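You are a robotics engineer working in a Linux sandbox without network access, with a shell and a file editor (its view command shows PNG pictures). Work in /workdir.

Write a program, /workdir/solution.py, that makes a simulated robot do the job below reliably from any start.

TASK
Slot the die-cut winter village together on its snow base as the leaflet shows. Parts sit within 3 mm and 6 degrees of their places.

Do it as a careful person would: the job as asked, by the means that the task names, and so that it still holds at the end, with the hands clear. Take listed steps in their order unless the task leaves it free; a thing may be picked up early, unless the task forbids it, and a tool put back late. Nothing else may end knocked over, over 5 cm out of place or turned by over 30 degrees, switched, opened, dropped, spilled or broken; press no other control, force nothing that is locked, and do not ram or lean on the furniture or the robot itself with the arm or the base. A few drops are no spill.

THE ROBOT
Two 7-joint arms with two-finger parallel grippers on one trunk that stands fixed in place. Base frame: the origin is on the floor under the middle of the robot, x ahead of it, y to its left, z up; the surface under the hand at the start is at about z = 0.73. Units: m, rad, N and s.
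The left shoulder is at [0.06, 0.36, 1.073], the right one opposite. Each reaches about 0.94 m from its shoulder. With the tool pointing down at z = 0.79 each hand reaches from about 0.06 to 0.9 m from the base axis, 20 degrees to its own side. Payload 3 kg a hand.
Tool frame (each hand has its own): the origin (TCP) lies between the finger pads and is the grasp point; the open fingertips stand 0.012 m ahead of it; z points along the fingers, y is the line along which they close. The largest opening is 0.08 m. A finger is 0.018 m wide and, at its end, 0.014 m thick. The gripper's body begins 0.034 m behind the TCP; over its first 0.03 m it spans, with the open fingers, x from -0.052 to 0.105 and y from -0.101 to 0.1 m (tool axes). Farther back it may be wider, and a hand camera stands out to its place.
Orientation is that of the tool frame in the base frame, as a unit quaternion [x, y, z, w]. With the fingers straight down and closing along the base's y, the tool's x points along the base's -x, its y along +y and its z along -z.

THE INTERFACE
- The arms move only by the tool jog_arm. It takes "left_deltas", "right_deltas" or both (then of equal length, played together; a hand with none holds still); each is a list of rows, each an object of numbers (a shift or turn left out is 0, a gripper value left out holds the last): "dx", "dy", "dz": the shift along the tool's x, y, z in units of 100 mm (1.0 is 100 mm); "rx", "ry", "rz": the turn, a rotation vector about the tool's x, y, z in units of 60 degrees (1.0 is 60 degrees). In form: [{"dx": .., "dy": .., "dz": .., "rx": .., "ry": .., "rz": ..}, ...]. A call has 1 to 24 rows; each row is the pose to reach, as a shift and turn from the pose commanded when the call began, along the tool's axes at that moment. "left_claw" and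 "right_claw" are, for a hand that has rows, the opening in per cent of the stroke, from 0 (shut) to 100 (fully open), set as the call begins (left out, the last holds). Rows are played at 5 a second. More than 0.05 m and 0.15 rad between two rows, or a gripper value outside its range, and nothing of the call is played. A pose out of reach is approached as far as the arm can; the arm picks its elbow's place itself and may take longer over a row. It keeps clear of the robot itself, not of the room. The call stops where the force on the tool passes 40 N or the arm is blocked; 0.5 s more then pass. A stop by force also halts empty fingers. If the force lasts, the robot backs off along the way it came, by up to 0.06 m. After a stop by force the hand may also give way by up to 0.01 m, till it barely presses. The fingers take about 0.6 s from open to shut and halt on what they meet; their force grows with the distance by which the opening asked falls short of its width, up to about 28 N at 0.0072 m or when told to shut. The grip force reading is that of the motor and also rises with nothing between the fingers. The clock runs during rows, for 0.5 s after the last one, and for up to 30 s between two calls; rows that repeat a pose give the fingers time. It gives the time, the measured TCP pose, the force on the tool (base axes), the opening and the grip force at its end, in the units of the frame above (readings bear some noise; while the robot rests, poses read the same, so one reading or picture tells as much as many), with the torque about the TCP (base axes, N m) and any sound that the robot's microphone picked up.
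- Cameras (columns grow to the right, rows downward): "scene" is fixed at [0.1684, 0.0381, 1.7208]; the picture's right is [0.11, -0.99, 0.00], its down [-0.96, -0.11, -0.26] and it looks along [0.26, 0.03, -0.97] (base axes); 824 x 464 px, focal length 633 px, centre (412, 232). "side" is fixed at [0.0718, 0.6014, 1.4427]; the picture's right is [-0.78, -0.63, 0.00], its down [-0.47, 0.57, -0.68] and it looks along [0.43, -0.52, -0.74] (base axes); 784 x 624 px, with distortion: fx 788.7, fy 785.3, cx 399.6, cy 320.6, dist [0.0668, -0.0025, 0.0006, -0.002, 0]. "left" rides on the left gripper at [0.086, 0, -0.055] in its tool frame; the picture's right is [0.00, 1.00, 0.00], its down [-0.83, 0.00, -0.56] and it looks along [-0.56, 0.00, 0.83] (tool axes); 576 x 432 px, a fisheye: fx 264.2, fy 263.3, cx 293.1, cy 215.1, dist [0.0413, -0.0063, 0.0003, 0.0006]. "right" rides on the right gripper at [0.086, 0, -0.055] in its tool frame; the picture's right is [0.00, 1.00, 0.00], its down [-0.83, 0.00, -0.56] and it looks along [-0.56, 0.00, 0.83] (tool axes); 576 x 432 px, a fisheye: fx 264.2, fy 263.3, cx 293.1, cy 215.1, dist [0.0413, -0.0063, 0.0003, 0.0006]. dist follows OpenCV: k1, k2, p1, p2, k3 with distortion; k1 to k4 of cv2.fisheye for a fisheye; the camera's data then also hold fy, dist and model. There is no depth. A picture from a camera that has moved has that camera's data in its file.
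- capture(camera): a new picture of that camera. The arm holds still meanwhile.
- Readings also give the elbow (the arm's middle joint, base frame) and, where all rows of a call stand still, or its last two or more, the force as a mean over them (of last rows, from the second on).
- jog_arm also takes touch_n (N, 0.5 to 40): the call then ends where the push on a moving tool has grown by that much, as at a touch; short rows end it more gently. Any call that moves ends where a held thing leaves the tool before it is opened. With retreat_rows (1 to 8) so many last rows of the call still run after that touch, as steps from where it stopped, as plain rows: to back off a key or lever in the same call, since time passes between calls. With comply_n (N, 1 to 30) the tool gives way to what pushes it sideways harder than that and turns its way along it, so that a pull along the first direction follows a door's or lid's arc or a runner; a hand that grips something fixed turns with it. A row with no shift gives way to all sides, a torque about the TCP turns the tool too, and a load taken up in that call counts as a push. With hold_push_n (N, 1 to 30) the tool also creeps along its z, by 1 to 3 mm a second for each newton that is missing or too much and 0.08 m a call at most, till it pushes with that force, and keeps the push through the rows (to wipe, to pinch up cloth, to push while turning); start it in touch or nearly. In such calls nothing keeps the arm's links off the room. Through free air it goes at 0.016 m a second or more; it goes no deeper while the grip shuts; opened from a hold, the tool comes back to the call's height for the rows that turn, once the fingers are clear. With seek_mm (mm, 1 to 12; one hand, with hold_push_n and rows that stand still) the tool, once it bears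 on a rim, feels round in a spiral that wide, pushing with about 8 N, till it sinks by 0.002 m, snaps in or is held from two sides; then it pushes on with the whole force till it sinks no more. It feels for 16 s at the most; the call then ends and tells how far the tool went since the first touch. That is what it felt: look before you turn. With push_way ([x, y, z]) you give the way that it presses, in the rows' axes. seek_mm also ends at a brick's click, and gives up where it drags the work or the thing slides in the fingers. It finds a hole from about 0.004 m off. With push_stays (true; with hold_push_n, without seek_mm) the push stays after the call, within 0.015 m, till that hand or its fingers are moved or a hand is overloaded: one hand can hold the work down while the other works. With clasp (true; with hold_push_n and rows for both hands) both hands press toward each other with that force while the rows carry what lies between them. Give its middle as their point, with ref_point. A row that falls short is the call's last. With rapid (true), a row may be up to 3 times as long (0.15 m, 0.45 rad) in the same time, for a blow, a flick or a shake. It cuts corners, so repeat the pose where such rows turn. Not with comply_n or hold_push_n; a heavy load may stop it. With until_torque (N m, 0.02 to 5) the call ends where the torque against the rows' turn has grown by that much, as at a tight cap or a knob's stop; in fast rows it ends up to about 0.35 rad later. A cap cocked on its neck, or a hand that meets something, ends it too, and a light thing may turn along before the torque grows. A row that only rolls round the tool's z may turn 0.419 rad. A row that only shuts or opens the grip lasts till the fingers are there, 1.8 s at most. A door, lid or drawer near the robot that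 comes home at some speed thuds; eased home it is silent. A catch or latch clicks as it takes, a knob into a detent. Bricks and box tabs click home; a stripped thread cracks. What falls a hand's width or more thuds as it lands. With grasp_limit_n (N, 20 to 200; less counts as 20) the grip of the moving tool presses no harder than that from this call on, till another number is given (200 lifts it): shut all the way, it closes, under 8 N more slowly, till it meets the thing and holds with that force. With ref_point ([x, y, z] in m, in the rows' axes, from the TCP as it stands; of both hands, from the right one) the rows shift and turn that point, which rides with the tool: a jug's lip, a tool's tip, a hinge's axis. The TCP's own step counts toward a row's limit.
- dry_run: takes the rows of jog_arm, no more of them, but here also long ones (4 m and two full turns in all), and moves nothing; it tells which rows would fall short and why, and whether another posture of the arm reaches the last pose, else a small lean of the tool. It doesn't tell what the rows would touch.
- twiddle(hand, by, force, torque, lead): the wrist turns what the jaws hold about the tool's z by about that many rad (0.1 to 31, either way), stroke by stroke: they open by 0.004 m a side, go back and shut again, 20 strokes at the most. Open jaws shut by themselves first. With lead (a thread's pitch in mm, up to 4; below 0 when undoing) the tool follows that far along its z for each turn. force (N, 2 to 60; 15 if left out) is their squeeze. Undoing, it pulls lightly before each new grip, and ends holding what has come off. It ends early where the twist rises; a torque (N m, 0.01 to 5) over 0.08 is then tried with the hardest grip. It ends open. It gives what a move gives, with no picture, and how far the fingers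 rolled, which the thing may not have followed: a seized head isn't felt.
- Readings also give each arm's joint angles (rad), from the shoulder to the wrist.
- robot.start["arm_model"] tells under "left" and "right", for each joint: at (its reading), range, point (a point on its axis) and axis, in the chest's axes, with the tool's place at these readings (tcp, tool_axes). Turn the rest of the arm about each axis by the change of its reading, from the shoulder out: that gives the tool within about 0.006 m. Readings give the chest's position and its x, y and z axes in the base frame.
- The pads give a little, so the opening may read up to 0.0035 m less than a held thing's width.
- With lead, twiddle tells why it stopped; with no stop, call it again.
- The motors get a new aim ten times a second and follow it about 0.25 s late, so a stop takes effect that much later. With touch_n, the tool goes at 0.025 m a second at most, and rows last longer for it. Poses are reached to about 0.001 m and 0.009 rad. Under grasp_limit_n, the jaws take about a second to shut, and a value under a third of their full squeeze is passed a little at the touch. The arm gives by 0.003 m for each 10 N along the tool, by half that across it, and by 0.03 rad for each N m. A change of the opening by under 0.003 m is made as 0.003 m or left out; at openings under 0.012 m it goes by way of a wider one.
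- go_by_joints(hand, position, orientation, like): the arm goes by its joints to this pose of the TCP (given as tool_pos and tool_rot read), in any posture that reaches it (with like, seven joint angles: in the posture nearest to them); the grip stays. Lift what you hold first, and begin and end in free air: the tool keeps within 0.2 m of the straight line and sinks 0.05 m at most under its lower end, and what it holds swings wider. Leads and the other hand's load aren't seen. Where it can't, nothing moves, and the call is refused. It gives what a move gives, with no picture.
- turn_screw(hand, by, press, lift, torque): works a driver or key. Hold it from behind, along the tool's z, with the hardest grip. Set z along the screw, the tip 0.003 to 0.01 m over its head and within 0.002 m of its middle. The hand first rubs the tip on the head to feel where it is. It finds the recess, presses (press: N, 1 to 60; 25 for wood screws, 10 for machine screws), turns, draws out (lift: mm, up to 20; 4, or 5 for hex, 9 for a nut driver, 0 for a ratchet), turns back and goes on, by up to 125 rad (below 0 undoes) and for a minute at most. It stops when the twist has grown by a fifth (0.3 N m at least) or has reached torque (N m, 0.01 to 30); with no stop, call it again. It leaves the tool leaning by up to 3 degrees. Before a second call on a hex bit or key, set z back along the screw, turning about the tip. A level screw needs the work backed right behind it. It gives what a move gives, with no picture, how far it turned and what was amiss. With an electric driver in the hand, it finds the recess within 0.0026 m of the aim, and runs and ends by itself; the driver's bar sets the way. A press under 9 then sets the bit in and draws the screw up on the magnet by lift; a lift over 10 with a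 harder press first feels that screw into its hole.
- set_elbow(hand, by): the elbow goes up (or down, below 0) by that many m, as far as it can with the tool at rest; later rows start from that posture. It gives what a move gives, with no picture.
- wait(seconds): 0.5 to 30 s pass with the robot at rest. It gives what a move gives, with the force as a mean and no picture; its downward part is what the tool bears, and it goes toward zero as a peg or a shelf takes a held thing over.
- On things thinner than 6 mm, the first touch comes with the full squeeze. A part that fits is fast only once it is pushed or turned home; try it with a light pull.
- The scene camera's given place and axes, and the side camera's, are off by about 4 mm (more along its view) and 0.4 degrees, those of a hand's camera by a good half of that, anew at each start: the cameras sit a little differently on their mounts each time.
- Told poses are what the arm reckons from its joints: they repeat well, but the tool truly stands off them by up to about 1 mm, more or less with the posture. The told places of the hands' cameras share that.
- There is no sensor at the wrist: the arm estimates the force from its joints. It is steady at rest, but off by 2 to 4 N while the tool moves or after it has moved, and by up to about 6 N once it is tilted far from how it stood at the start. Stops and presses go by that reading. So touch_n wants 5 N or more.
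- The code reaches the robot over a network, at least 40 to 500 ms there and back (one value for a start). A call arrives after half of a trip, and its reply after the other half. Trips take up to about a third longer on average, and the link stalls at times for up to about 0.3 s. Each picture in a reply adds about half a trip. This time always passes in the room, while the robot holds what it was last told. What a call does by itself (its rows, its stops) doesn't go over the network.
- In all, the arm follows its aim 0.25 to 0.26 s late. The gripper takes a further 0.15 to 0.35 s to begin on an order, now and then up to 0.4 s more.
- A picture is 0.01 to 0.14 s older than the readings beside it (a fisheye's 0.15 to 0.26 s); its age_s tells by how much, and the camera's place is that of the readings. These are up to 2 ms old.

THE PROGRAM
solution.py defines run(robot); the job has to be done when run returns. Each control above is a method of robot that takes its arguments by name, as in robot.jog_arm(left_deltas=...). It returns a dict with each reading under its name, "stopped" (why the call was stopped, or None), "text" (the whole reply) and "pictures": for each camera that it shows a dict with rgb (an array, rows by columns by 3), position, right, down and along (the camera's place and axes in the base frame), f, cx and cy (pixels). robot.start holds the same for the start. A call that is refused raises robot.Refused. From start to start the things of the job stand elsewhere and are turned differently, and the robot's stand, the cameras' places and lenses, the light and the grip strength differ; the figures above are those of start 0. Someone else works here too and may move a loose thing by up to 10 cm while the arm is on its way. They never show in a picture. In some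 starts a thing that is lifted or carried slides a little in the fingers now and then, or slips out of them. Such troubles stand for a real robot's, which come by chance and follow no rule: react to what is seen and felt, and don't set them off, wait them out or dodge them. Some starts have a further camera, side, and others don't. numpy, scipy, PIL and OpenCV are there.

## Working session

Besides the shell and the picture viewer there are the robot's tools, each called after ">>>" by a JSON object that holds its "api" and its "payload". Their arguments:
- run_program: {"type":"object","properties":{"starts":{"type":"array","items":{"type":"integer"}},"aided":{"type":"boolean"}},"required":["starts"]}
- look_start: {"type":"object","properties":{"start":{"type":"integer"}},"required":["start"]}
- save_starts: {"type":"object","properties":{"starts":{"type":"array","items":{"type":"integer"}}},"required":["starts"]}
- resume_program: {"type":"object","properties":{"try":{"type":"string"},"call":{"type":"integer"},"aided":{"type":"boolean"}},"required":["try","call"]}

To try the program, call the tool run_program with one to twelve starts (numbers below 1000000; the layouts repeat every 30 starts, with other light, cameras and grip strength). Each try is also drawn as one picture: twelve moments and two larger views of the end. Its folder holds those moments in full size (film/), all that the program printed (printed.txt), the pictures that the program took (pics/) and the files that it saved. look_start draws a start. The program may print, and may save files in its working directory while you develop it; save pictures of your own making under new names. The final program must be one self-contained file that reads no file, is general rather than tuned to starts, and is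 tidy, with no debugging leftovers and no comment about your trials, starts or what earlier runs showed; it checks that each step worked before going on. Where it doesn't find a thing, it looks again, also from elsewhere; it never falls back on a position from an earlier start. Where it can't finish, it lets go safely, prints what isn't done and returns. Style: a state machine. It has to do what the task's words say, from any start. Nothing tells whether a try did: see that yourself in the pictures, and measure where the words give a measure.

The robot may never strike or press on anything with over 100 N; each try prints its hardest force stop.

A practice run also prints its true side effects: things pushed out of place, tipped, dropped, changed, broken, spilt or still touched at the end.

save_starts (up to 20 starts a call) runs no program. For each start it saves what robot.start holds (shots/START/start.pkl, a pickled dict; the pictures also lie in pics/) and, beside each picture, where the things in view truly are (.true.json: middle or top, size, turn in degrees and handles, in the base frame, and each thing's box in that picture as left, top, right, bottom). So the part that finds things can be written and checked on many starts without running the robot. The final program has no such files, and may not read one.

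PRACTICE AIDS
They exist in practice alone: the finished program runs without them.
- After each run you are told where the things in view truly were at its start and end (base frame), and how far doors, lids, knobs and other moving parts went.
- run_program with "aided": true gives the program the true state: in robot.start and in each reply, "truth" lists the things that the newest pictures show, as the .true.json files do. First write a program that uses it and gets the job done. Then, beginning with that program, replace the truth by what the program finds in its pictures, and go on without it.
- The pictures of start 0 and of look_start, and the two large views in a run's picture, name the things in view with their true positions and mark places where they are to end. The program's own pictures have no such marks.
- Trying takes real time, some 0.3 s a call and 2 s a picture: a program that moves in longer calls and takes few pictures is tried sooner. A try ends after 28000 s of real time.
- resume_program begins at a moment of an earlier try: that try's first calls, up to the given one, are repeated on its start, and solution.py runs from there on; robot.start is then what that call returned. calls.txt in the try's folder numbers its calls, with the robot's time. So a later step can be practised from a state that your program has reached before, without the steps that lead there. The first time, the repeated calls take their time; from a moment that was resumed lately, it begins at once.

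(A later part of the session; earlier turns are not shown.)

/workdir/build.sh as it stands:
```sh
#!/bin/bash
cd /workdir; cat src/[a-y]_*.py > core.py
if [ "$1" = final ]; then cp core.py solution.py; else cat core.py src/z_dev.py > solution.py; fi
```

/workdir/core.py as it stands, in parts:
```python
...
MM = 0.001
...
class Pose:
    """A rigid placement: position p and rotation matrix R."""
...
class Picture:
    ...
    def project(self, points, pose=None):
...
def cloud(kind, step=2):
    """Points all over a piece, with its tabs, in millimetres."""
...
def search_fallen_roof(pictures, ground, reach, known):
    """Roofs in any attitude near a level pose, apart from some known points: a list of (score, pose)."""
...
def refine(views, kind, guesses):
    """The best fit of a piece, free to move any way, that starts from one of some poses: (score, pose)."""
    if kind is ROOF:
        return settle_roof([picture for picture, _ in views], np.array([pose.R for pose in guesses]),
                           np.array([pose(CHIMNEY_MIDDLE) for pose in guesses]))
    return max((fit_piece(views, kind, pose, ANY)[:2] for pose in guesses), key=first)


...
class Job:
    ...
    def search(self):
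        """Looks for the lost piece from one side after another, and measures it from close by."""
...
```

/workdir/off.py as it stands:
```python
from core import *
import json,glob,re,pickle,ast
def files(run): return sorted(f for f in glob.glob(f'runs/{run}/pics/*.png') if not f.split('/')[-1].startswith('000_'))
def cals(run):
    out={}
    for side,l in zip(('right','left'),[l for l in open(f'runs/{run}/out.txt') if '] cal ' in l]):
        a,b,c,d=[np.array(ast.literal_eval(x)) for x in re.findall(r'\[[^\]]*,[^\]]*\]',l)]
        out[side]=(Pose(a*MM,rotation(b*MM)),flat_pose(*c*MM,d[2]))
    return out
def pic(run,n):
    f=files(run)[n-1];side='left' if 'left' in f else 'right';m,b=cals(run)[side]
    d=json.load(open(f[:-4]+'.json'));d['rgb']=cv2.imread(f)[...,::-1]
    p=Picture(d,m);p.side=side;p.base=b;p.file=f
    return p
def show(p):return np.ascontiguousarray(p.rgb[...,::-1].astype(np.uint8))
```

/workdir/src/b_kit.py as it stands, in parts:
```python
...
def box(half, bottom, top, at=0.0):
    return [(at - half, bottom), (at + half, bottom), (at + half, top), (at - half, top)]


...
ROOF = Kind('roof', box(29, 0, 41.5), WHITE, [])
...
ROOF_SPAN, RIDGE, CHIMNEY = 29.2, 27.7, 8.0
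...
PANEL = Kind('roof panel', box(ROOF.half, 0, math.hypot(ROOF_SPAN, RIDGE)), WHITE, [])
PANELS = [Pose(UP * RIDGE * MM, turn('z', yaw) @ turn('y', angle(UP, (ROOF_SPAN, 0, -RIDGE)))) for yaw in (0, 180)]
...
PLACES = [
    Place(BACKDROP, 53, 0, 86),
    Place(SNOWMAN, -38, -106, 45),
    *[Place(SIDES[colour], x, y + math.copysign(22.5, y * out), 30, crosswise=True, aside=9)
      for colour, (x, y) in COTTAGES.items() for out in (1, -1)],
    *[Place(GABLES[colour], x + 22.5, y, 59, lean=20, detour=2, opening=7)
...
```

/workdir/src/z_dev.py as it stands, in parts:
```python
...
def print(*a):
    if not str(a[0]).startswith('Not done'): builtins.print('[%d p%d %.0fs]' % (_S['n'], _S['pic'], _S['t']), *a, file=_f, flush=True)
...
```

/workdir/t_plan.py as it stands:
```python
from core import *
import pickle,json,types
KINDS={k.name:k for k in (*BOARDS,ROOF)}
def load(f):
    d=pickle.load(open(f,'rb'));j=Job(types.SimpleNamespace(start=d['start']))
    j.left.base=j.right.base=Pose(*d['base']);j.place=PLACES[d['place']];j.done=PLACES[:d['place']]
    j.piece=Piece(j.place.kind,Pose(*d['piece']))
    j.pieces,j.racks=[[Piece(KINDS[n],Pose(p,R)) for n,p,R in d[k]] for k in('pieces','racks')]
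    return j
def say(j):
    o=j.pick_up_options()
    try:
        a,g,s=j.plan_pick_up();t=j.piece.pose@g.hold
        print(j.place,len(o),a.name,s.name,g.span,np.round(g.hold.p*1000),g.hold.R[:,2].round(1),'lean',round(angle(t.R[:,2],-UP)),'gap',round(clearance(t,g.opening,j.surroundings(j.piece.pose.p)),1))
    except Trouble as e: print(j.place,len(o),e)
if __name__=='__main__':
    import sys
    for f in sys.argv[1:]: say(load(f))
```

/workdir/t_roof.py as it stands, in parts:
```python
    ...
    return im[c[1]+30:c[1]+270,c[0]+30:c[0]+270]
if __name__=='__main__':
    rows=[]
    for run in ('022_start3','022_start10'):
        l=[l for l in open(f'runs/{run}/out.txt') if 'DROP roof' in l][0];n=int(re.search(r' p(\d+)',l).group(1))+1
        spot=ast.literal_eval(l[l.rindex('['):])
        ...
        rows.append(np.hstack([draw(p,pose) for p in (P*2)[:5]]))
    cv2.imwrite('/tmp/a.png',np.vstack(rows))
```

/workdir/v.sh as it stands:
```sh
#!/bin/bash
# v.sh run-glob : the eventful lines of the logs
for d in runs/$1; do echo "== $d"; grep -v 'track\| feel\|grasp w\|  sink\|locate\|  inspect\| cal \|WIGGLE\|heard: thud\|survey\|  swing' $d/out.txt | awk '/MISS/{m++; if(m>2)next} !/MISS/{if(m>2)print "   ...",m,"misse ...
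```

```bash
cd /workdir && ./build.sh && cat > t_roof3.py <<'E'
from off import *
import time
def draw(p,pose):
    im=cv2.resize(show(p),None,fx=2,fy=2)
    shapes=[pn(np.array([(0,*q) for q in PANEL.outline])*MM) for pn in PANELS]+[np.array([(0,*q) for q in box(CHIMNEY,RIDGE,ROOF.height)])*MM]
    for s in shapes: cv2.polylines(im,[np.round((p.project(pose(s))*2+.5)*16).astype(np.int32)],True,(255,0,255),1,cv2.LINE_AA,4)
    c=(p.project(pose(ROOF.middle))*2).astype(int);im=cv2.copyMakeBorder(im,150,150,150,150,0)
    return im[c[1]+30:c[1]+270,c[0]+30:c[0]+270]
if __name__=='__main__':
  rows=[]
  for run in ('022_start3','022_start10'):
    l=[l for l in open(f'runs/{run}/out.txt') if 'DROP roof' in l][0];n=int(re.search(r' p(\d+)',l).group(1))+1
    spot=ast.literal_eval(l[l.rindex('['):])
    P=[pic(run,k) for k in range(n,n+3)];t=time.time()
    taken=np.concatenate([(P[0].base@q.pose)(cloud(q.kind,3)*MM) for q in PLACES[:11 if run=='022_start10' else 10]])
    for k in (1,2,3):
        t=time.time();f=search_fallen_roof(P[:k],Pose([*spot[:2],.753]),130,taken);print(run,k,[round(s,2) for s,_ in f],time.time()-t)
    s,pose=max(f,key=first)
    print(refine([(p,[]) for p in P],ROOF,[pose])[0])
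    rows.append(np.hstack([draw(p,pose) for p in P]))
  cv2.imwrite('/tmp/a.png',np.vstack(rows))
E
python t_roof3.py
```

```text
022_start3 1 [] 0.049419403076171875
022_start3 2 [0.85, 0.66, 0.64, 0.64, 0.64, 0.61, 0.64, 0.59, 0.62, 0.63, 0.61, 0.63] 1.2383153438568115
022_start3 3 [0.82, 0.63, 0.65, 0.6, 0.6, 0.61, 0.63, 0.59, 0.48] 1.1893517971038818
0.8245971542275083
022_start10 1 [] 0.03363442420959473
022_start10 2 [0.82, 0.61, 0.6, 0.59] 0.4461863040924072
022_start10 3 [0.61, 0.82] 0.32543373107910156
0.749325380568156Traceback (most recent call last):
  File "/workdir/t_roof3.py", line 20, in <module>
    rows.append(np.hstack([draw(p,pose) for p in P]))
                ~~~~~~~~~^^^^^^^^^^^^^^^^^^^^^^^^^^^
    return _nx.concatenate(arrs, 1, dtype=dtype, casting=casting)
           ~~~~~~~~~~~~~~~^^^^^^^^^^^^^^^^^^^^^^^^^^^^^^^^^^^^^^^
ValueError: all the input array dimensions except for the concatenation axis must match exactly, but along dimension 0, the array at index 0 has size 240 and the array at index 2 has size 0
```

```bash
cd /workdir && ./build.sh && echo "RANDOM.update(n=3, among=[1,10,11,10,11,12,13,14,15,16,17])" >> solution.py
```

```text
(no output)
```

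>>> {"api": "run_program", "payload": {"starts": [0,3,10,16,27,1], "aided": true}}

```text
start 0: the program ran to its end; ended at 1164 s after 576 calls; force stops 0; side effects: none; picture: runs/023_start0/film.png
truly, at the start (base frame, m): night sky backdrop middle [0.56, 0.317, 0.798], turned -90.0 degrees; red cottage side middle [0.35, 0.36, 0.768], turned -90.0 degrees; red cottage gable middle [0.42, 0.274, 0.78], turned -90.0 degrees; red cottage side middle [0.35, -0.272, 0.768], turned -90.0 degrees; red cottage gable middle [0.56, -0.25, 0.78], turned -90.0 degrees; blue cottage side middle [0.35, 0.274, 0.768], turned -90.0 degrees; blue cottage gable middle [0.49, 0.36, 0.78], turned -90.0 degrees; blue cottage side middle [0.35, -0.142, 0.768], turned -90.0 degrees; blue cottage gable middle [0.42, -0.164, 0.78], turned -90.0 degrees; green forked fir half middle [0.42, 0.36, 0.78], turned -90.0 degrees; teal starred fir half middle [0.49, 0.274, 0.786], turned -90.0 degrees; green forked fir half middle [0.49, -0.164, 0.78], turned -90.0 degrees; teal starred fir half middle [0.56, -0.164, 0.786], turned -90.0 degrees; green forked fir half middle [0.42, -0.25, 0.78], turned -90.0 degrees; teal starred fir half middle [0.49, -0.25, 0.786], turned -90.0 degrees; board snowman middle [0.35, -0.207, 0.776], turned -90.0 degrees
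truly, at the end (base frame, m): night sky backdrop middle [0.54, 0.055, 0.8], turned -90.0 degrees; red cottage side middle [0.488, 0.126, 0.77], turned 0.0 degrees; red cottage gable middle [0.511, 0.104, 0.782], turned -90.0 degrees; red cottage side middle [0.489, 0.081, 0.77], turned -180.0 degrees; red cottage gable middle [0.466, 0.104, 0.782], turned -90.0 degrees; blue cottage side middle [0.488, 0.03, 0.77], turned 0.0 degrees; blue cottage gable middle [0.466, 0.007, 0.782], turned -90.0 degrees; blue cottage side middle [0.488, -0.015, 0.77], turned -180.0 degrees; blue cottage gable middle [0.511, 0.008, 0.782], turned -90.0 degrees; green forked fir half middle [0.42, 0.36, 0.78], turned -90.0 degrees; teal starred fir half middle [0.49, 0.274, 0.786], turned -90.0 degrees; green forked fir half middle [0.49, -0.164, 0.78], turned -90.0 degrees; teal starred fir half middle [0.56, -0.164, 0.786], turned -90.0 degrees; green forked fir half middle [0.42, -0.25, 0.78], turned -90.0 degrees; teal starred fir half middle [0.49, -0.25, 0.786], turned -90.0 degrees; board snowman middle [0.447, -0.051, 0.778], turned -90.0 degrees

start 3: the program ran to its end; ended at 1235 s after 609 calls; force stops 0; side effects: none; picture: runs/023_start3/film.png
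truly, at the start (base frame, m): night sky backdrop middle [0.61, 0.267, 0.798], turned -90.0 degrees; red cottage side middle [0.4, 0.31, 0.768], turned -90.0 degrees; red cottage gable middle [0.47, 0.224, 0.78], turned -90.0 degrees; red cottage side middle [0.4, -0.322, 0.768], turned -90.0 degrees; red cottage gable middle [0.61, -0.3, 0.78], turned -90.0 degrees; blue cottage side middle [0.4, 0.224, 0.768], turned -90.0 degrees; blue cottage gable middle [0.54, 0.31, 0.78], turned -90.0 degrees; blue cottage side middle [0.4, -0.192, 0.768], turned -90.0 degrees; blue cottage gable middle [0.47, -0.214, 0.78], turned -90.0 degrees; green forked fir half middle [0.47, 0.31, 0.78], turned -90.0 degrees; teal starred fir half middle [0.54, 0.224, 0.786], turned -90.0 degrees; green forked fir half middle [0.54, -0.214, 0.78], turned -90.0 degrees; teal starred fir half middle [0.61, -0.214, 0.786], turned -90.0 degrees; green forked fir half middle [0.47, -0.3, 0.78], turned -90.0 degrees; teal starred fir half middle [0.54, -0.3, 0.786], turned -90.0 degrees; board snowman middle [0.4, -0.257, 0.776], turned -90.0 degrees
truly, at the end (base frame, m): night sky backdrop middle [0.588, 0.006, 0.8], turned -90.0 degrees; red cottage side middle [0.539, 0.076, 0.77], turned 0.0 degrees; red cottage gable middle [0.561, 0.053, 0.782], turned -90.0 degrees; red cottage side middle [0.539, 0.031, 0.77], turned 180.0 degrees; red cottage gable middle [0.517, 0.054, 0.782], turned -90.0 degrees; blue cottage side middle [0.539, -0.02, 0.77], turned 0.0 degrees; blue cottage gable middle [0.517, -0.042, 0.782], turned -90.0 degrees; blue cottage side middle [0.539, -0.065, 0.77], turned -180.0 degrees; blue cottage gable middle [0.561, -0.042, 0.782], turned -90.0 degrees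; green forked fir half middle [0.561, 0.117, 0.782], turned -90.0 degrees; teal starred fir half middle [0.561, 0.117, 0.797], turned 0.0 degrees; green forked fir half middle [0.561, -0.107, 0.782], turned -90.0 degrees; teal starred fir half middle [0.561, -0.107, 0.797], turned -180.0 degrees; green forked fir half middle [0.501, 0.113, 0.782], turned -90.0 degrees; teal starred fir half middle [0.5, 0.113, 0.797], turned -180.0 degrees; board snowman middle [0.497, -0.1, 0.778], turned -90.0 degrees

start 10: the program ran to its end; ended at 1482 s after 680 calls; force stops 0; side effects: none; picture: runs/023_start10/film.png
truly, at the start (base frame, m): night sky backdrop middle [0.66, 0.217, 0.798], turned -90.0 degrees; red cottage side middle [0.45, 0.26, 0.768], turned -90.0 degrees; red cottage gable middle [0.52, 0.174, 0.78], turned -90.0 degrees; red cottage side middle [0.45, -0.372, 0.768], turned -90.0 degrees; red cottage gable middle [0.66, -0.35, 0.78], turned -90.0 degrees; blue cottage side middle [0.45, 0.174, 0.768], turned -90.0 degrees; blue cottage gable middle [0.59, 0.26, 0.78], turned -90.0 degrees; blue cottage side middle [0.45, -0.242, 0.768], turned -90.0 degrees; blue cottage gable middle [0.52, -0.264, 0.78], turned -90.0 degrees; green forked fir half middle [0.52, 0.26, 0.78], turned -90.0 degrees; teal starred fir half middle [0.59, 0.174, 0.786], turned -90.0 degrees; green forked fir half middle [0.59, -0.264, 0.78], turned -90.0 degrees; teal starred fir half middle [0.66, -0.264, 0.786], turned -90.0 degrees; green forked fir half middle [0.52, -0.35, 0.78], turned -90.0 degrees; teal starred fir half middle [0.59, -0.35, 0.786], turned -90.0 degrees; board snowman middle [0.45, -0.307, 0.776], turned -90.0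 degrees
truly, at the end (base frame, m): night sky backdrop middle [0.637, -0.045, 0.8], turned -90.0 degrees; red cottage side middle [0.588, 0.025, 0.77], turned 0.0 degrees; red cottage gable middle [0.611, 0.003, 0.782], turned -90.0 degrees; red cottage side middle [0.588, -0.02, 0.77], turned 180.0 degrees; red cottage gable middle [0.566, 0.003, 0.782], turned -90.0 degrees; blue cottage side middle [0.589, -0.071, 0.77], turned 0.0 degrees; blue cottage gable middle [0.566, -0.093, 0.782], turned -90.0 degrees; blue cottage side middle [0.589, -0.115, 0.77], turned 180.0 degrees; blue cottage gable middle [0.611, -0.093, 0.782], turned -90.0 degrees; green forked fir half middle [0.61, 0.067, 0.782], turned -90.0 degrees; teal starred fir half middle [0.61, 0.067, 0.797], turned 0.0 degrees; green forked fir half middle [0.61, -0.157, 0.782], turned -90.0 degrees; teal starred fir half middle [0.61, -0.157, 0.797], turned -180.0 degrees; green forked fir half middle [0.55, 0.063, 0.782], turned -90.0 degrees; teal starred fir half middle [0.55, 0.063, 0.797], turned -180.0 degrees; board snowman middle [0.547, -0.151, 0.778], turned -91.0 degrees

start 16: the program ran to its end; ended at 1177 s after 566 calls; force stops 0; side effects: none; picture: runs/023_start16/film.png
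truly, at the start (base frame, m): night sky backdrop middle [0.61, 0.167, 0.798], turned -90.0 degrees; red cottage side middle [0.4, 0.21, 0.768], turned -90.0 degrees; red cottage gable middle [0.47, 0.124, 0.78], turned -90.0 degrees; red cottage side middle [0.4, -0.422, 0.768], turned -90.0 degrees; red cottage gable middle [0.61, -0.4, 0.78], turned -90.0 degrees; blue cottage side middle [0.4, 0.124, 0.768], turned -90.0 degrees; blue cottage gable middle [0.54, 0.21, 0.78], turned -90.0 degrees; blue cottage side middle [0.4, -0.292, 0.768], turned -90.0 degrees; blue cottage gable middle [0.47, -0.314, 0.78], turned -90.0 degrees; green forked fir half middle [0.47, 0.21, 0.78], turned -90.0 degrees; teal starred fir half middle [0.54, 0.124, 0.786], turned -90.0 degrees; green forked fir half middle [0.54, -0.314, 0.78], turned -90.0 degrees; teal starred fir half middle [0.61, -0.314, 0.786], turned -90.0 degrees; green forked fir half middle [0.47, -0.4, 0.78], turned -90.0 degrees; teal starred fir half middle [0.54, -0.4, 0.786], turned -90.0 degrees; board snowman middle [0.4, -0.357, 0.776], turned -90.0 degrees
truly, at the end (base frame, m): night sky backdrop middle [0.588, -0.094, 0.8], turned -90.0 degrees; red cottage side middle [0.54, -0.024, 0.77], turned 0.0 degrees; red cottage gable middle [0.562, -0.047, 0.782], turned -90.0 degrees; red cottage side middle [0.54, -0.069, 0.77], turned 180.0 degrees; red cottage gable middle [0.517, -0.047, 0.782], turned -90.0 degrees; blue cottage side middle [0.539, -0.12, 0.77], turned 0.0 degrees; blue cottage gable middle [0.517, -0.143, 0.782], turned -90.0 degrees; blue cottage side middle [0.539, -0.166, 0.77], turned 180.0 degrees; blue cottage gable middle [0.562, -0.143, 0.782], turned -90.0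 degrees; green forked fir half middle [0.561, 0.017, 0.782], turned -90.0 degrees; teal starred fir half middle [0.561, 0.017, 0.797], turned 0.0 degrees; green forked fir half middle [0.562, -0.207, 0.782], turned -90.0 degrees; teal starred fir half middle [0.562, -0.207, 0.797], turned -180.0 degrees; green forked fir half middle [0.501, 0.013, 0.782], turned 90.0 degrees; teal starred fir half middle [0.501, 0.013, 0.797], turned -180.0 degrees; board snowman middle [0.497, -0.201, 0.778], turned -90.0 degrees

start 27: the program ran to its end; ended at 1050 s after 546 calls; force stops 0; side effects: none; picture: runs/023_start27/film.png
truly, at the start (base frame, m): night sky backdrop middle [0.66, 0.367, 0.798], turned -90.0 degrees; red cottage side middle [0.45, 0.41, 0.768], turned -90.0 degrees; red cottage gable middle [0.52, 0.324, 0.78], turned -90.0 degrees; red cottage side middle [0.45, -0.222, 0.768], turned -90.0 degrees; red cottage gable middle [0.66, -0.2, 0.78], turned -90.0 degrees; blue cottage side middle [0.45, 0.324, 0.768], turned -90.0 degrees; blue cottage gable middle [0.59, 0.41, 0.78], turned -90.0 degrees; blue cottage side middle [0.45, -0.092, 0.768], turned -90.0 degrees; blue cottage gable middle [0.52, -0.114, 0.78], turned -90.0 degrees; green forked fir half middle [0.52, 0.41, 0.78], turned -90.0 degrees; teal starred fir half middle [0.59, 0.324, 0.786], turned -90.0 degrees; green forked fir half middle [0.59, -0.114, 0.78], turned -90.0 degrees; teal starred fir half middle [0.66, -0.114, 0.786], turned -90.0 degrees; green forked fir half middle [0.52, -0.2, 0.78], turned -90.0 degrees; teal starred fir half middle [0.59, -0.2, 0.786], turned -90.0 degrees; board snowman middle [0.45, -0.157, 0.776], turned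 -90.0 degrees
truly, at the end (base frame, m): night sky backdrop middle [0.638, 0.106, 0.8], turned -90.0 degrees; red cottage side middle [0.589, 0.176, 0.77], turned 0.0 degrees; red cottage gable middle [0.611, 0.153, 0.782], turned -90.0 degrees; red cottage side middle [0.589, 0.131, 0.77], turned -180.0 degrees; red cottage gable middle [0.566, 0.153, 0.782], turned -90.0 degrees; blue cottage side middle [0.589, 0.08, 0.77], turned 0.0 degrees; blue cottage gable middle [0.566, 0.058, 0.782], turned -90.0 degrees; blue cottage side middle [0.589, 0.035, 0.77], turned -180.0 degrees; blue cottage gable middle [0.611, 0.058, 0.782], turned -90.0 degrees; green forked fir half middle [0.611, 0.217, 0.782], turned -90.0 degrees; teal starred fir half middle [0.611, 0.217, 0.797], turned 0.0 degrees; green forked fir half middle [0.611, -0.006, 0.782], turned 90.0 degrees; teal starred fir half middle [0.611, -0.006, 0.797], turned 179.0 degrees; green forked fir half middle [0.551, 0.214, 0.782], turned -90.0 degrees; teal starred fir half middle [0.551, 0.214, 0.797], turned 0.0 degrees; board snowman middle [0.547, 0.0, 0.778], turned -90.0 degrees

start 1: the program ran to its end; ended at 1093 s after 543 calls; force stops 0; side effects: none; picture: runs/023_start1/film.png
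truly, at the start (base frame, m): night sky backdrop middle [0.56, 0.267, 0.798], turned -90.0 degrees; red cottage side middle [0.35, 0.31, 0.768], turned -90.0 degrees; red cottage gable middle [0.42, 0.224, 0.78], turned -90.0 degrees; red cottage side middle [0.35, -0.322, 0.768], turned -90.0 degrees; red cottage gable middle [0.56, -0.3, 0.78], turned -90.0 degrees; blue cottage side middle [0.35, 0.224, 0.768], turned -90.0 degrees; blue cottage gable middle [0.49, 0.31, 0.78], turned -90.0 degrees; blue cottage side middle [0.35, -0.192, 0.768], turned -90.0 degrees; blue cottage gable middle [0.42, -0.214, 0.78], turned -90.0 degrees; green forked fir half middle [0.42, 0.31, 0.78], turned -90.0 degrees; teal starred fir half middle [0.49, 0.224, 0.786], turned -90.0 degrees; green forked fir half middle [0.49, -0.214, 0.78], turned -90.0 degrees; teal starred fir half middle [0.56, -0.214, 0.786], turned -90.0 degrees; green forked fir half middle [0.42, -0.3, 0.78], turned -90.0 degrees; teal starred fir half middle [0.49, -0.3, 0.786], turned -90.0 degrees; board snowman middle [0.35, -0.257, 0.776], turned -90.0 degrees
truly, at the end (base frame, m): night sky backdrop middle [0.538, 0.006, 0.8], turned -90.0 degrees; red cottage side middle [0.489, 0.076, 0.77], turned 0.0 degrees; red cottage gable middle [0.511, 0.053, 0.782], turned -90.0 degrees; red cottage side middle [0.489, 0.031, 0.77], turned 180.0 degrees; red cottage gable middle [0.466, 0.053, 0.782], turned -90.0 degrees; blue cottage side middle [0.489, -0.02, 0.77], turned 0.0 degrees; blue cottage gable middle [0.466, -0.043, 0.782], turned -90.0 degrees; blue cottage side middle [0.489, -0.065, 0.77], turned -180.0 degrees; blue cottage gable middle [0.511, -0.042, 0.782], turned -90.0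 degrees; green forked fir half middle [0.511, 0.117, 0.782], turned -90.0 degrees; teal starred fir half middle [0.511, 0.117, 0.797], turned 0.0 degrees; green forked fir half middle [0.511, -0.106, 0.782], turned -90.0 degrees; teal starred fir half middle [0.511, -0.106, 0.797], turned 180.0 degrees; green forked fir half middle [0.451, 0.114, 0.782], turned -90.0 degrees; teal starred fir half middle [0.45, 0.114, 0.797], turned -180.0 degrees; board snowman middle [0.447, -0.1, 0.778], turned -90.0 degrees
```

```bash
cd /workdir && ./v.sh '023_*' 190 50
```

```text
== runs/023_start0
[0 p0 0s] drops {1: 0.3944171192615181, 11: 0.21008026696872917}
[62 p16 135s]   MISS [0.4, 0.1, 8.0]
[65 p16 140s]   MISS [0.0, 0.3, 8.5]
[85 p18 176s] DROP 1 snowman at (-38, -106) [0.418, -0.096, 0.866]
[85 p18 176s] CARRY: the snowman is no longer held
[97 p22 200s]   measure 0.98 [392.0, -196.0, 754.0] n [-0.18, 0.07, 0.98] up [0.98, 0.02, 0.18] err [-0.7, 0.4, 0.1] -90.0 79
[97 p22 200s] PLAN snowman at (-38, -106) right span 24.6 hold [10.0, 0.0, 22.0] [-1.0, 0.0, 0.0] lean 11 gap 5.0 
[102 p22 237s]   take right w 23.7 [0.3, 0.0, 0.0] F [0.9, -0.5, 1.9] 0.98 err [-0.7, 0.4, 0.1] -90.0 79
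[115 p24 263s]   take left w 2.6 [-0.0, 0.2, -0.0] F [-1.1, 0.7, 2.3] 0.96 err [-1.2, -0.1, -0.1] 2.0 45
[167 p31 366s]   MISS [0.0, 1.3, 14.4]
[170 p31 371s]   MISS [0.0, -0.0, 9.3]
   ... 5 misses
[342 p56 698s] DROP 11 roof at (4, -48) [0.346, -0.098, 0.913]
[342 p56 698s] CARRY: the roof is no longer held
[348 p57 709s]   sight 0 None
[358 p61 720s]   measure 0.84 [284.0, -142.0, 757.0] n [-0.89, 0.03, -0.45] up [-0.45, 0.03, 0.89]
[358 p61 720s] PICK_UP: the fingers cannot get at the fallen roof
[365 p62 744s]   sight 0 None
[375 p66 755s]   measure 0.87 [284.0, -144.0, 759.0] n [0.95, -0.01, 0.31] up [-0.31, -0.02, 0.95]
[375 p66 755s] PICK_UP: the fingers cannot get at the fallen roof
[381 p67 775s]   sight 0 None
[391 p71 786s]   measure 0.86 [283.0, -145.0, 755.0] n [0.91, 0.01, 0.42] up [-0.42, -0.04, 0.91]
[391 p71 786s] PICK_UP: the fingers cannot get at the fallen roof
[397 p72 806s]   sight 0 None
[407 p76 817s]   measure 0.87 [284.0, -144.0, 759.0] n [0.95, 0.04, 0.32] up [-0.32, 0.0, 0.95]
[407 p76 817s] PICK_UP: the fingers cannot get at the fallen roof
[413 p77 836s]   sight 0 None
[423 p81 847s]   measure 0.87 [284.0, -144.0, 760.0] n [0.95, -0.0, 0.32] up [-0.32, -0.02, 0.95]
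[423 p81 847s] PICK_UP: the fingers cannot get at the fallen roof
[429 p82 867s]   sight 0 None
[439 p86 878s]   measure 0.85 [284.0, -144.0, 758.0] n [-0.9, -0.01, -0.44] up [-0.44, -0.03, 0.9]
[439 p86 878s] PICK_UP: the fingers cannot get at the fallen roof
[445 p87 898s]   sight 0 None
[455 p91 909s]   measure 0.86 [283.0, -145.0, 757.0] n [0.91, 0.04, 0.41] up [-0.41, -0.03, 0.91]
[455 p91 909s] PICK_UP: the fingers cannot get at the fallen roof
[461 p92 929s]   sight 0 None
[471 p96 940s]   sight 0.66 [0.31, -0.09, 0.85]
[471 p96 940s]   measure 0.87 [283.0, -145.0, 758.0] n [0.94, 0.02, 0.34] up [-0.34, -0.02, 0.94]
[471 p96 940s] PICK_UP: the fingers cannot get at the fallen roof
[477 p97 961s]   sight 0 None
[487 p101 972s]   measure 0.87 [284.0, -145.0, 759.0] n [0.94, 0.02, 0.34] up [-0.34, -0.01, 0.94]
[487 p101 972s] PLAN roof at (4, -48) left span 55.0 hold [18.0, -17.0, 18.0] [-0.7, 0.4, -0.6] lean 36 gap PUT_DOWN ROUGH
[492 p101 996s] PICK_UP: the piece is not between the fingers
[498 p102 1005s]   sight 0 None
[508 p106 1016s]   measure 0.86 [282.0, -118.0, 758.0] n [-0.94, 0.15, -0.32] up [-0.31, 0.05, 0.95]
[508 p106 1016s] PICK_UP: the fingers cannot get at the fallen roof
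[514 p107 1038s]   sight 0 None
[524 p111 1048s]   measure 0.86 [283.0, -118.0, 759.0] n [0.93, -0.14, 0.34] up [-0.33, 0.05, 0.94]
[524 p111 1048s] PICK_UP: the fingers cannot get at the fallen roof
[530 p112 1070s]   sight 0 None
== runs/023_start1
[0 p0 0s] drops {10: 0.8266597599196126, 11: 0.0296883851759161, 13: 0.10701647997146935}
[265 p47 518s] DROP 10 roof at (4, 48) [0.488, 0.054, 0.88]
[265 p47 518s] CARRY: the roof is no longer held
[272 p48 532s]   sight 0 None
[282 p52 545s]   measure 0.84 [437.0, 23.0, 780.0] n [0.06, -1.0, -0.02] up [0.0, -0.02, 1.0]
[282 p52 545s] PLAN roof at (4, 48) left span 3.0 hold [0.0, 0.0, 42.0] [0.0, -0.0, -1.0] lean 1 gap CARRY 
[314 p56 614s] DROP 11 roof at (4, -48) [0.376, -0.04, 0.896]
[314 p56 614s] CARRY: the roof is no longer held
[319 p57 621s]   sight 0 None
[329 p61 633s]   measure 0.91 [306.0, -43.0, 768.0] n [0.86, -0.51, 0.03] up [-0.02, 0.03, 1.0]
[329 p61 633s] PLAN roof at (4, -48) left span 12.3 hold [1.0, -5.0, 42.0] [-0.1, 0.2, -1.0] lean 12 gap PUT_DOWN ROUGH
[335 p61 659s]   take left w 2.2 [0.0, -0.0, 0.9] F [-0.1, 0.4, 0.9] 0.91
[344 p61 680s] PUT_DOWN roof at (4, -48)
[349 p62 691s]   sight 0 None
[359 p66 702s]   measure 0.9 [347.0, -74.0, 770.0] n [-0.0, 1.0, -0.03] up [-0.02, 0.03, 1.0]
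[359 p66 702s] PLAN roof at (4, -48) left span 3.0 hold [0.0, 0.0, 42.0] [0.0, -0.0, -1.0] lean 2 gap CARRY 
[409 p72 811s] DROP 13 forked fir half at (26, -112) [0.51, -0.107, 0.865]
[409 p72 811s] CARRY: the forked fir half is no longer held
[415 p73 818s]   sight 0.46 [0.53, -0.11, 0.78]
[425 p77 854s]   measure 0.89 [493.0, -199.0, 792.0] n [1.0, -0.0, -0.02] up [0.02, 0.0, 1.0] err [-0.7, 0.0, 0.0] -90.0 1
[425 p77 854s] PLAN forked fir half at (26, -112) right span 3.0 hold [0.0, 0.0, 52.0] [0.0, -0.0, -1.0] lean 1 gap CARRY 
[535 p94 1080s] ADJUST backdrop at (53, 0)
[543 p95 1093s] cpu 103
== runs/023_start10
[0 p0 0s] drops {16: 0.6284877786834606, 15: 0.5025551462605992, 13: 0.7613975811336072}
[324 p56 632s] DROP 13 forked fir half at (26, -112) [0.61, -0.155, 0.866]
[324 p56 632s] CARRY: the forked fir half is no longer held
[336 p60 658s]   measure 0.92 [632.0, -180.0, 761.0] n [0.01, -0.36, 0.93] up [0.32, 0.88, 0.34] err [-1.2, 1.2, 0.0] -18.0 70
[336 p60 658s] PLAN forked fir half at (26, -112) right span 35.0 hold [10.0, 0.0, 27.0] [-1.0, 0.0, 0.0] lean 21 gap 7.0 
[341 p60 691s]   take right w 32.8 [0.4, 0.0, 0.0] F [3.3, -0.3, 0.6] 0.92 err [-1.2, 1.2, 0.0] -18.0 70
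[354 p62 715s]   take left w 2.6 [-0.0, 0.1, 0.0] F [0.7, -1.5, 0.1] 0.91 err [-0.3, -1.3, 0.7] 0.0 45
[359 p62 724s] HAND_OVER: the left arm would have to stick its elbow out
[366 p62 741s] PUT_DOWN forked fir half at (26, -112)
[377 p66 771s]   measure 0.92 [448.0, -84.0, 749.0] n [0.0, -0.03, 1.0] up [-0.0, 1.0, 0.03] err [-1.1, 0.8, 0.5] 0.0 90
[377 p66 771s] PLAN forked fir half at (26, -112) right span 35.0 hold [10.0, 0.0, 21.0] [-1.0, 0.0, 0.0] lean 0 gap 12.5 
[382 p66 804s]   take right w 32.8 [1.1, 0.0, -0.2] F [-0.6, 0.5, 0.8] 0.92 err [-1.1, 0.8, 0.6] 0.0 90
[395 p68 828s]   take left w 2.6 [0.0, -0.3, -0.0] F [-0.5, -1.6, 0.5] 0.91 err [-0.1, -0.5, 1.0] 0.0 45
[400 p68 837s] HAND_OVER: the left arm would have to stick its elbow out
[407 p68 854s] PUT_DOWN forked fir half at (26, -112)
[418 p72 883s]   measure 0.86 [448.0, -124.0, 784.0] n [0.0, -1.0, 0.0] up [0.0, 0.0, 1.0] err [-1.0, 0.6, 0.6] 0.0 0
[418 p72 883s] PLAN forked fir half at (26, -112) right span 3.0 hold [0.0, 0.0, 52.0] [0.0, -0.0, -1.0] lean 0 gap CARRY 
[468 p78 992s] DROP 15 starred fir half at (26, 112) [0.604, 0.098, 0.91]
[468 p78 992s] CARRY: the starred fir half is no longer held
[473 p79 999s]   sight 0.56 [0.6, 0.13, 0.8]
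[483 p83 1042s]   measure 0.93 [622.0, 68.0, 771.0] n [0.89, 0.34, 0.32] up [0.41, -0.89, -0.21] err [0.2, -0.9, 0.4] 56.0 102
[483 p83 1042s] PLAN starred fir half at (26, 112) left span 3.0 hold [0.0, 22.0, 1.0] [0.0, -0.7, 0.7] lean 37 gap 20.0 
[488 p83 1074s]   take left w 2.2 [0.0, 0.1, -0.5] F [-0.4, 0.5, 2.0] 0.93 err [0.2, -0.9, 0.4] 56.0 102
[501 p85 1100s]   take right w 3.0 [-0.0, 0.4, -0.0] F [1.8, 0.2, -2.8] 0.93 err [-1.6, 1.1, 0.7] -90.0 68
[530 p88 1158s] DROP 16 starred fir half at (26, -112) [0.617, -0.172, 0.909]
[530 p88 1158s] CARRY: the starred fir half is no longer held
[535 p89 1166s]   sight 0.5 [0.67, -0.16, 0.77]
[545 p93 1205s]   measure 0.86 [573.0, -241.0, 766.0] n [0.6, -0.8, -0.01] up [-0.74, -0.54, -0.4] err [-0.8, 0.9, 0.6] 37.0 113
[545 p93 1205s] PLAN starred fir half at (26, -112) right span 3.0 hold [0.0, -14.0, 44.0] [0.0, 0.9, 0.5] lean 6 gap 2.4 
[550 p93 1232s]   take right w 2.4 [-0.0, -0.1, 0.2] F [-1.1, -1.3, -0.2] 0.86 err [-0.8, 0.9, 0.6] 37.0 113
[563 p95 1258s]   take left w 3.0 [-0.0, 0.1, 0.4] F [3.5, -1.5, 0.7] 0.93 err [-0.8, -1.3, 0.8] 90.0 60
[612 p103 1360s] ADJUST backdrop at (53, 0)
[622 p104 1379s] ADJUST backdrop at (53, 0)
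[632 p105 1396s] ADJUST backdrop at (53, 0)
[642 p106 1414s] ADJUST backdrop at (53, 0)
[652 p107 1432s] ADJUST backdrop at (53, 0)
[662 p108 1450s] ADJUST backdrop at (53, 0)
[672 p109 1468s] ADJUST backdrop at (53, 0)
[678 p110 1477s] The backdrop at (53, 0) still seems 2.5 mm and 0.8 degrees off.
[680 p110 1482s] cpu 215
== runs/023_start16
[0 p0 0s] drops {15: 0.9724328280361985, 10: 0.21505865389392442, 14: 0.5054567335724124}
[267 p47 512s] DROP 10 roof at (4, 48) [0.539, -0.046, 0.879]
[267 p47 512s] CARRY: the roof is no longer held
[273 p48 521s]   sight 0 None
[283 p52 533s]   measure 0.89 [445.0, -22.0, 775.0] n [-0.24, -0.95, -0.2] up [-0.03, -0.2, 0.98]
[283 p52 533s] PLAN roof at (4, 48) left span 3.0 hold [0.0, 0.0, 42.0] [0.0, -0.0, -1.0] lean 12 gap CARRY 
[328 p58 626s] ADJUST roof at (4, -48)
[390 p67 736s] DROP 14 forked fir half at (-34, 108) [0.493, -0.106, 0.905]
[390 p67 736s] CARRY: the forked fir half is no longer held
[401 p71 760s]   measure 0.88 [483.0, -232.0, 795.0] n [1.0, -0.01, 0.02] up [-0.02, -0.0, 1.0] err [-0.0, -0.1, 0.5] -90.0 1
[401 p71 760s] PLAN forked fir half at (-34, 108) right span 3.0 hold [0.0, 0.0, 52.0] [0.0, -0.0, -1.0] lean 1 gap CARRY 
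[432 p74 837s] DROP 15 starred fir half at (26, 112) [0.562, 0.018, 0.91]
[432 p74 837s] CARRY: the starred fir half is no longer held
[437 p75 844s]   sight 0.53 [0.61, -0.02, 0.76]
[447 p79 885s]   measure 0.93 [560.0, 33.0, 796.0] n [0.08, 0.94, 0.32] up [-0.02, -0.32, 0.95] err [0.5, 0.3, 1.2] -5.0 19
[447 p79 885s] PLAN starred fir half at (26, 112) left span 3.0 hold [0.0, 0.0, 77.0] [0.0, -0.0, -1.0] lean 18 gap PUT_DOWN 
[452 p79 920s]   take left w 2.2 [0.0, -0.6, -0.2] F [0.4, -0.6, 0.8] 0.93 err [0.5, 0.3, 1.2] -5.0 19
[461 p79 939s] PUT_DOWN starred fir half at (26, 112)
[472 p83 970s]   measure 0.93 [400.0, -132.0, 749.0] n [0.01, 0.0, 1.0] up [-0.0, 1.0, -0.0] err [-0.1, 0.5, 0.9] 0.0 90
[472 p83 970s] PLAN starred fir half at (26, 112) right span 35.0 hold [10.0, 0.0, 21.0] [-1.0, 0.0, 0.0] lean 0 gap 14.5 
[477 p83 1006s]   take right w 32.8 [1.2, 0.0, -0.4] F [-0.4, 1.1, -0.2] 0.93 err [-0.1, 0.5, 0.9] 0.0 90
[490 p85 1030s]   take left w 2.2 [-0.0, 0.5, 0.4] F [-1.9, 0.5, 0.6] 0.91 err [1.3, 0.8, 0.6] 0.0 45
[558 p96 1163s] ADJUST backdrop at (53, 0)
[566 p97 1177s] cpu 158
== runs/023_start27
[0 p0 0s] drops {17: 0.4357173744313432, 13: 0.24301011200371458, 10: 0.6358107564644954}
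[260 p46 455s] DROP 10 roof at (4, 48) [0.589, 0.154, 0.879]
[260 p46 455s] CARRY: the roof is no longer held
[266 p47 463s]   sight 0 None
[276 p51 474s]   measure 0.83 [490.0, 185.0, 771.0] n [0.02, 1.0, 0.02] up [0.0, -0.02, 1.0]
[276 p51 474s] PLAN roof at (4, 48) left span 3.0 hold [0.0, 0.0, 42.0] [0.0, -0.0, -1.0] lean 1 gap CARRY 
[298 p53 523s] ELBOW -492.0 [0.3469, -0.1253, 0.9687] [0.686, -0.38, 0.002, 2.761, 0.0, 0.766, -1.812]
[307 p55 536s] ELBOW -493.2 [0.3842, -0.154, 0.9896] [0.606, -0.382, -0.045, 2.7, 0.0, 0.827, -1.936]
[350 p61 609s] DROP 13 forked fir half at (26, -112) [0.612, -0.006, 0.866]
[350 p61 609s] CARRY: the forked fir half is no longer held
[362 p65 633s]   measure 0.9 [638.0, -82.0, 756.0] n [-0.19, -0.0, 0.98] up [0.98, 0.0, 0.19] err [0.3, -0.4, 0.9] -90.0 79
[362 p65 633s] PLAN forked fir half at (26, -112) right span 35.0 hold [10.0, 0.0, 21.0] [-1.0, 0.0, 0.0] lean 11 gap 12.5 
[367 p65 666s]   take right w 32.8 [0.1, 0.0, 0.5] F [0.5, 0.9, 2.7] 0.9 err [0.3, -0.4, 0.9] -90.0 79
[380 p67 690s]   take left w 2.5 [0.0, -0.3, 0.5] F [-1.2, 2.7, 0.0] 0.9 err [-0.5, 0.6, 0.8] 0.0 45
[386 p67 703s]   POSTURE 0.12 left [0.61, -0.01, 0.99] q[0.82, 0.43, -0.27, 1.7, 0.13, 1.02, 2.08] elb[0.22, 0.22, 1.33]
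[470 p79 851s] DROP 17 starred fir half at (-34, 108) [0.566, 0.066, 0.929]
[470 p79 851s] CARRY: the starred fir half is no longer held
[481 p83 877s]   measure 0.93 [556.0, -11.0, 792.0] n [0.65, -0.51, 0.56] up [-0.45, 0.34, 0.83] err [0.6, 0.3, 1.4] -127.0 34
[481 p83 877s] PLAN starred fir half at (-34, 108) left span 3.0 hold [0.0, 0.0, 77.0] [0.0, 0.0, -1.0] lean 34 gap PUT_DOWN 
[487 p83 917s]   take left w 2.3 [-0.0, -0.1, 0.4] F [-1.6, 1.1, 1.6] 0.93 err [0.5, 0.1, 1.2] -127.0 34
[496 p83 934s] PUT_DOWN starred fir half at (-34, 108)
[507 p87 965s]   measure 0.89 [450.0, 31.0, 776.0] n [0.0, -1.0, 0.04] up [-0.01, 0.04, 1.0] err [-0.3, 6.2, -9.5] -180.0 0
[507 p87 965s] PLAN starred fir half at (-34, 108) left span 3.0 hold [0.0, 0.0, 72.0] [0.0, -0.0, -1.0] lean 3 gap CARRY 
[538 p92 1037s] ADJUST backdrop at (53, 0)
[546 p93 1050s] cpu 142
== runs/023_start3
[0 p0 0s] drops {14: 0.8831222972101145, 13: 0.935679900914386, 10: 0.29224148880181633}
[266 p47 458s] DROP 10 roof at (4, 48) [0.432, 0.092, 0.879]
[266 p47 458s] CARRY: the roof is no longer held
[272 p48 464s]   sight 0 None
[282 p52 475s]   measure 0.9 [388.0, 106.0, 770.0] n [-0.97, 0.25, 0.02] up [0.02, -0.02, 1.0]
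[282 p52 475s] PLAN roof at (4, 48) left span 3.0 hold [0.0, 0.0, 42.0] [0.0, -0.0, -1.0] lean 2 gap CARRY 
[355 p62 606s] DROP 13 forked fir half at (26, -112) [0.563, -0.106, 0.866]
[355 p62 606s] CARRY: the forked fir half is no longer held
[367 p66 629s]   measure 0.88 [591.0, -159.0, 756.0] n [-0.19, -0.06, 0.98] up [0.98, 0.0, 0.19] err [1.1, 0.2, 0.1] -89.0 78
[367 p66 629s] PLAN forked fir half at (26, -112) right span 49.4 hold [5.0, 7.0, 34.0] [-1.0, 0.1, -0.2] lean 0 gap PUT_DOWN ROUGH
[372 p66 663s]   take right w 34.5 [-0.0, 1.6, 1.6] F [0.1, -6.6, 1.2] 0.88 err [1.1, 0.2, 0.1] -89.0 78
[373 p66 664s] PICK_UP: the forked fir half is no longer held
[385 p70 692s]   measure 0.89 [598.0, -164.0, 769.0] n [-0.71, -0.71, -0.01] up [0.71, -0.71, -0.02] err [0.9, 0.3, -0.2] 135.0 91
[385 p70 692s] PLAN forked fir half at (26, -112) right span 3.0 hold [0.0, 17.0, 28.0] [0.0, -1.0, 0.0] lean 1 gap 3.0 
[390 p70 718s]   take right w 2.3 [0.0, 0.2, 0.6] F [-0.2, -0.6, 2.3] 0.89 err [0.9, 0.3, -0.2] 135.0 91
[403 p72 742s]   take left w 2.8 [0.0, -0.6, -0.1] F [-1.6, 1.1, -0.1] 0.86 err [-0.0, 0.2, -0.1] 88.0 44
[408 p72 752s] HAND_OVER: the left arm would have to stick its elbow out
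[415 p72 768s] PUT_DOWN forked fir half at (26, -112)
[426 p76 795s]   measure 0.91 [400.0, -114.0, 749.0] n [0.0, -0.02, 1.0] up [0.0, -1.0, -0.02] err [0.3, 0.2, 0.8] -180.0 90
[426 p76 795s] PLAN forked fir half at (26, -112) left span 44.0 hold [12.0, 0.0, 0.0] [-0.8, 0.0, 0.6] lean 36 gap 19.0 
[432 p76 832s]   take left w 43.0 [1.7, 0.0, -0.7] F [-1.9, -0.3, -0.2] 0.91 err [-1.7, -0.0, 0.4] -180.0 90
[445 p78 854s]   take right w 2.8 [0.0, -0.0, -0.1] F [0.8, -0.1, 1.8] 0.9 err [-0.5, 1.0, 0.0] -179.0 63
[475 p81 906s] DROP 14 forked fir half at (-34, 108) [0.501, 0.113, 0.906]
[475 p81 906s] CARRY: the forked fir half is no longer held
[481 p82 915s]   sight 0.55 [0.5, -0.0, 0.77]
[485 p83 931s]   sight 0.55 [0.59, 0.0, 0.77]
[489 p84 948s]   sight 0.58 [0.54, 0.13, 0.76]
[493 p85 965s]   sight 0.53 [0.47, 0.02, 0.78]
[497 p86 981s]   sight 0.51 [0.61, 0.1, 0.74]
[502 p87 1001s]   sight 0.65 [0.48, -0.01, 0.78]
[506 p88 1017s]   sight 0.59 [0.49, -0.03, 0.79]
[510 p89 1034s]   sight 0.44 [0.47, -0.07, 0.76]
[520 p93 1066s]   measure 0.87 [495.0, 4.0, 794.0] n [-1.0, 0.0, -0.0] up [-0.0, -0.01, 1.0] err [0.9, -0.5, 0.1] -90.0 0
[520 p93 1066s] PLAN forked fir half at (-34, 108) left span 3.0 hold [0.0, 0.0, 52.0] [0.0, -0.0, -1.0] lean 0 gap CARRY 
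[609 p107 1235s] cpu 253
```

```bash
cd /workdir && grep -n 'track\|inspect\|ADJUST' runs/023_start10/out.txt | tail -22 | cut -c1-200; cat t_why.py; ls runs/023_start0/*.pkl; python -c "
import pickle
d=pickle.load(open('shots/0/start.pkl','rb'));print(d['arm_model']['left']['range'],d['arm_model']['right']['range'])"
```

```text
155:[608 p103 1351s]   inspect backdrop at (53, 0) (0.67, 0.76) [0.0, 1.5, 0.0] [-0.0, 4.6, 0.0] mid [3.7, 1.5, -0.1]
157:[612 p103 1360s] ADJUST backdrop at (53, 0)
158:[618 p104 1370s]   track False [0.0, 0.0] 0.0 [(89, 112, 0, 89)]
159:[618 p104 1370s]   inspect backdrop at (53, 0) (0.68, 0.8) [0.0, 2.1, 0.0] [-0.0, 0.5, 0.0] mid [0.4, 2.1, -0.0]
161:[622 p104 1379s] ADJUST backdrop at (53, 0)
162:[628 p105 1387s]   track False [0.0, 0.0] 0.0 [(91, 112, 0, 91)]
163:[628 p105 1387s]   inspect backdrop at (53, 0) (0.7, 0.81) [0.0, 2.1, 0.0] [0.0, -2.0, -0.0] mid [-1.6, 2.1, -0.0]
165:[632 p105 1396s] ADJUST backdrop at (53, 0)
166:[638 p106 1405s]   track False [0.0, 0.0] 0.0 [(89, 112, 0, 89)]
167:[638 p106 1405s]   inspect backdrop at (53, 0) (0.68, 0.78) [0.0, 2.1, 0.0] [-0.0, 2.6, 0.0] mid [2.1, 2.1, -0.0]
169:[642 p106 1414s] ADJUST backdrop at (53, 0)
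170:[648 p107 1423s]   track False [0.0, 0.0] 0.0 [(89, 112, 0, 89)]
171:[648 p107 1423s]   inspect backdrop at (53, 0) (0.69, 0.79) [-0.0, 1.9, 0.0] [-0.0, 0.3, -0.0] mid [0.2, 1.9, -0.0]
173:[652 p107 1432s] ADJUST backdrop at (53, 0)
174:[658 p108 1441s]   track False [0.0, 0.0] 0.0 [(88, 112, 0, 88)]
175:[658 p108 1441s]   inspect backdrop at (53, 0) (0.68, 0.8) [0.0, 2.3, 0.0] [0.0, 0.7, -0.0] mid [0.6, 2.3, -0.0]
177:[662 p108 1450s] ADJUST backdrop at (53, 0)
178:[668 p109 1460s]   track False [0.0, 0.0] 0.0 [(89, 112, 0, 89)]
179:[668 p109 1460s]   inspect backdrop at (53, 0) (0.69, 0.79) [0.0, 2.2, 0.0] [-0.0, 0.4, 0.0] mid [0.3, 2.2, -0.0]
181:[672 p109 1468s] ADJUST backdrop at (53, 0)
182:[678 p110 1477s]   track False [0.0, 0.0] 0.0 [(84, 113, 0, 84)]
183:[678 p110 1477s]   inspect backdrop at (53, 0) (0.68, 0.79) [0.0, 2.4, 0.0] [-0.0, 0.8, -0.0] mid [0.7, 2.4, -0.0]
from t_plan import *
import sys
for f in sys.argv[1:]:
    j=load(f);kind,pose=j.piece.kind,j.piece.pose
    points, own = j.surroundings(pose(kind.middle)), pose(cloud(kind) * MM)
    R=[]
    for grip in spare_grips(kind):
        tool=pose@grip.hold;lean=angle(tool.R[:,2],-UP)
        if lean>55:continue
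        local=tool.inverse()(points)/MM
        g=[np.maximum(lo-local,local-hi).max(1) for lo,hi in hand_shape(grip.opening)]
        k=int(np.argmin([x.min() for x in g]));i=g[k].argmin()
        R.append((g[k][i],k,np.round(points[i]*1000),grip.span,round(lean),np.round(grip.hold.p*1000),grip.hold.R[:,2].round(1),round(clearance(tool,grip.opening,own),1)))
    print(f,np.round(pose(kind.middle)*1000),pose.R[:,0].round(2),[(p.kind.name,np.round(p.pose.p[:2]*1000)) for p in j.pieces if np.linalg.norm(p.pose.p-pose.p)<.1])
    for r in sorted(R,key=first)[::-1][:6]:print('  ',round(r[0],1),*r[1:])
runs/023_start0/log.pkl
runs/023_start0/plan097.pkl
runs/023_start0/plan358.pkl
runs/023_start0/plan375.pkl
runs/023_start0/plan391.pkl
runs/023_start0/plan407.pkl
runs/023_start0/plan423.pkl
runs/023_start0/plan439.pkl
runs/023_start0/plan455.pkl
runs/023_start0/plan471.pkl
runs/023_start0/plan487.pkl
runs/023_start0/plan508.pkl
runs/023_start0/plan524.pkl
runs/023_start0/plan540.pkl
runs/023_start0/plan556.pkl
runs/023_start0/plan572.pkl
[[-2.86234, 2.86234], [-1.72788, 1.72788], [-2.86234, 2.86234], [0.10472, 3.03687], [-2.86234, 2.86234], [-0.57596, 3.12414], [-3.64774, 2.07694]] [[-2.86234, 2.86234], [-1.72788, 1.72788], [-2.86234, 2.86234], [0.10472, 3.03687], [-2.86234, 2.86234], [-0.57596, 3.12414], [-3.64774, 2.07694]]
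```

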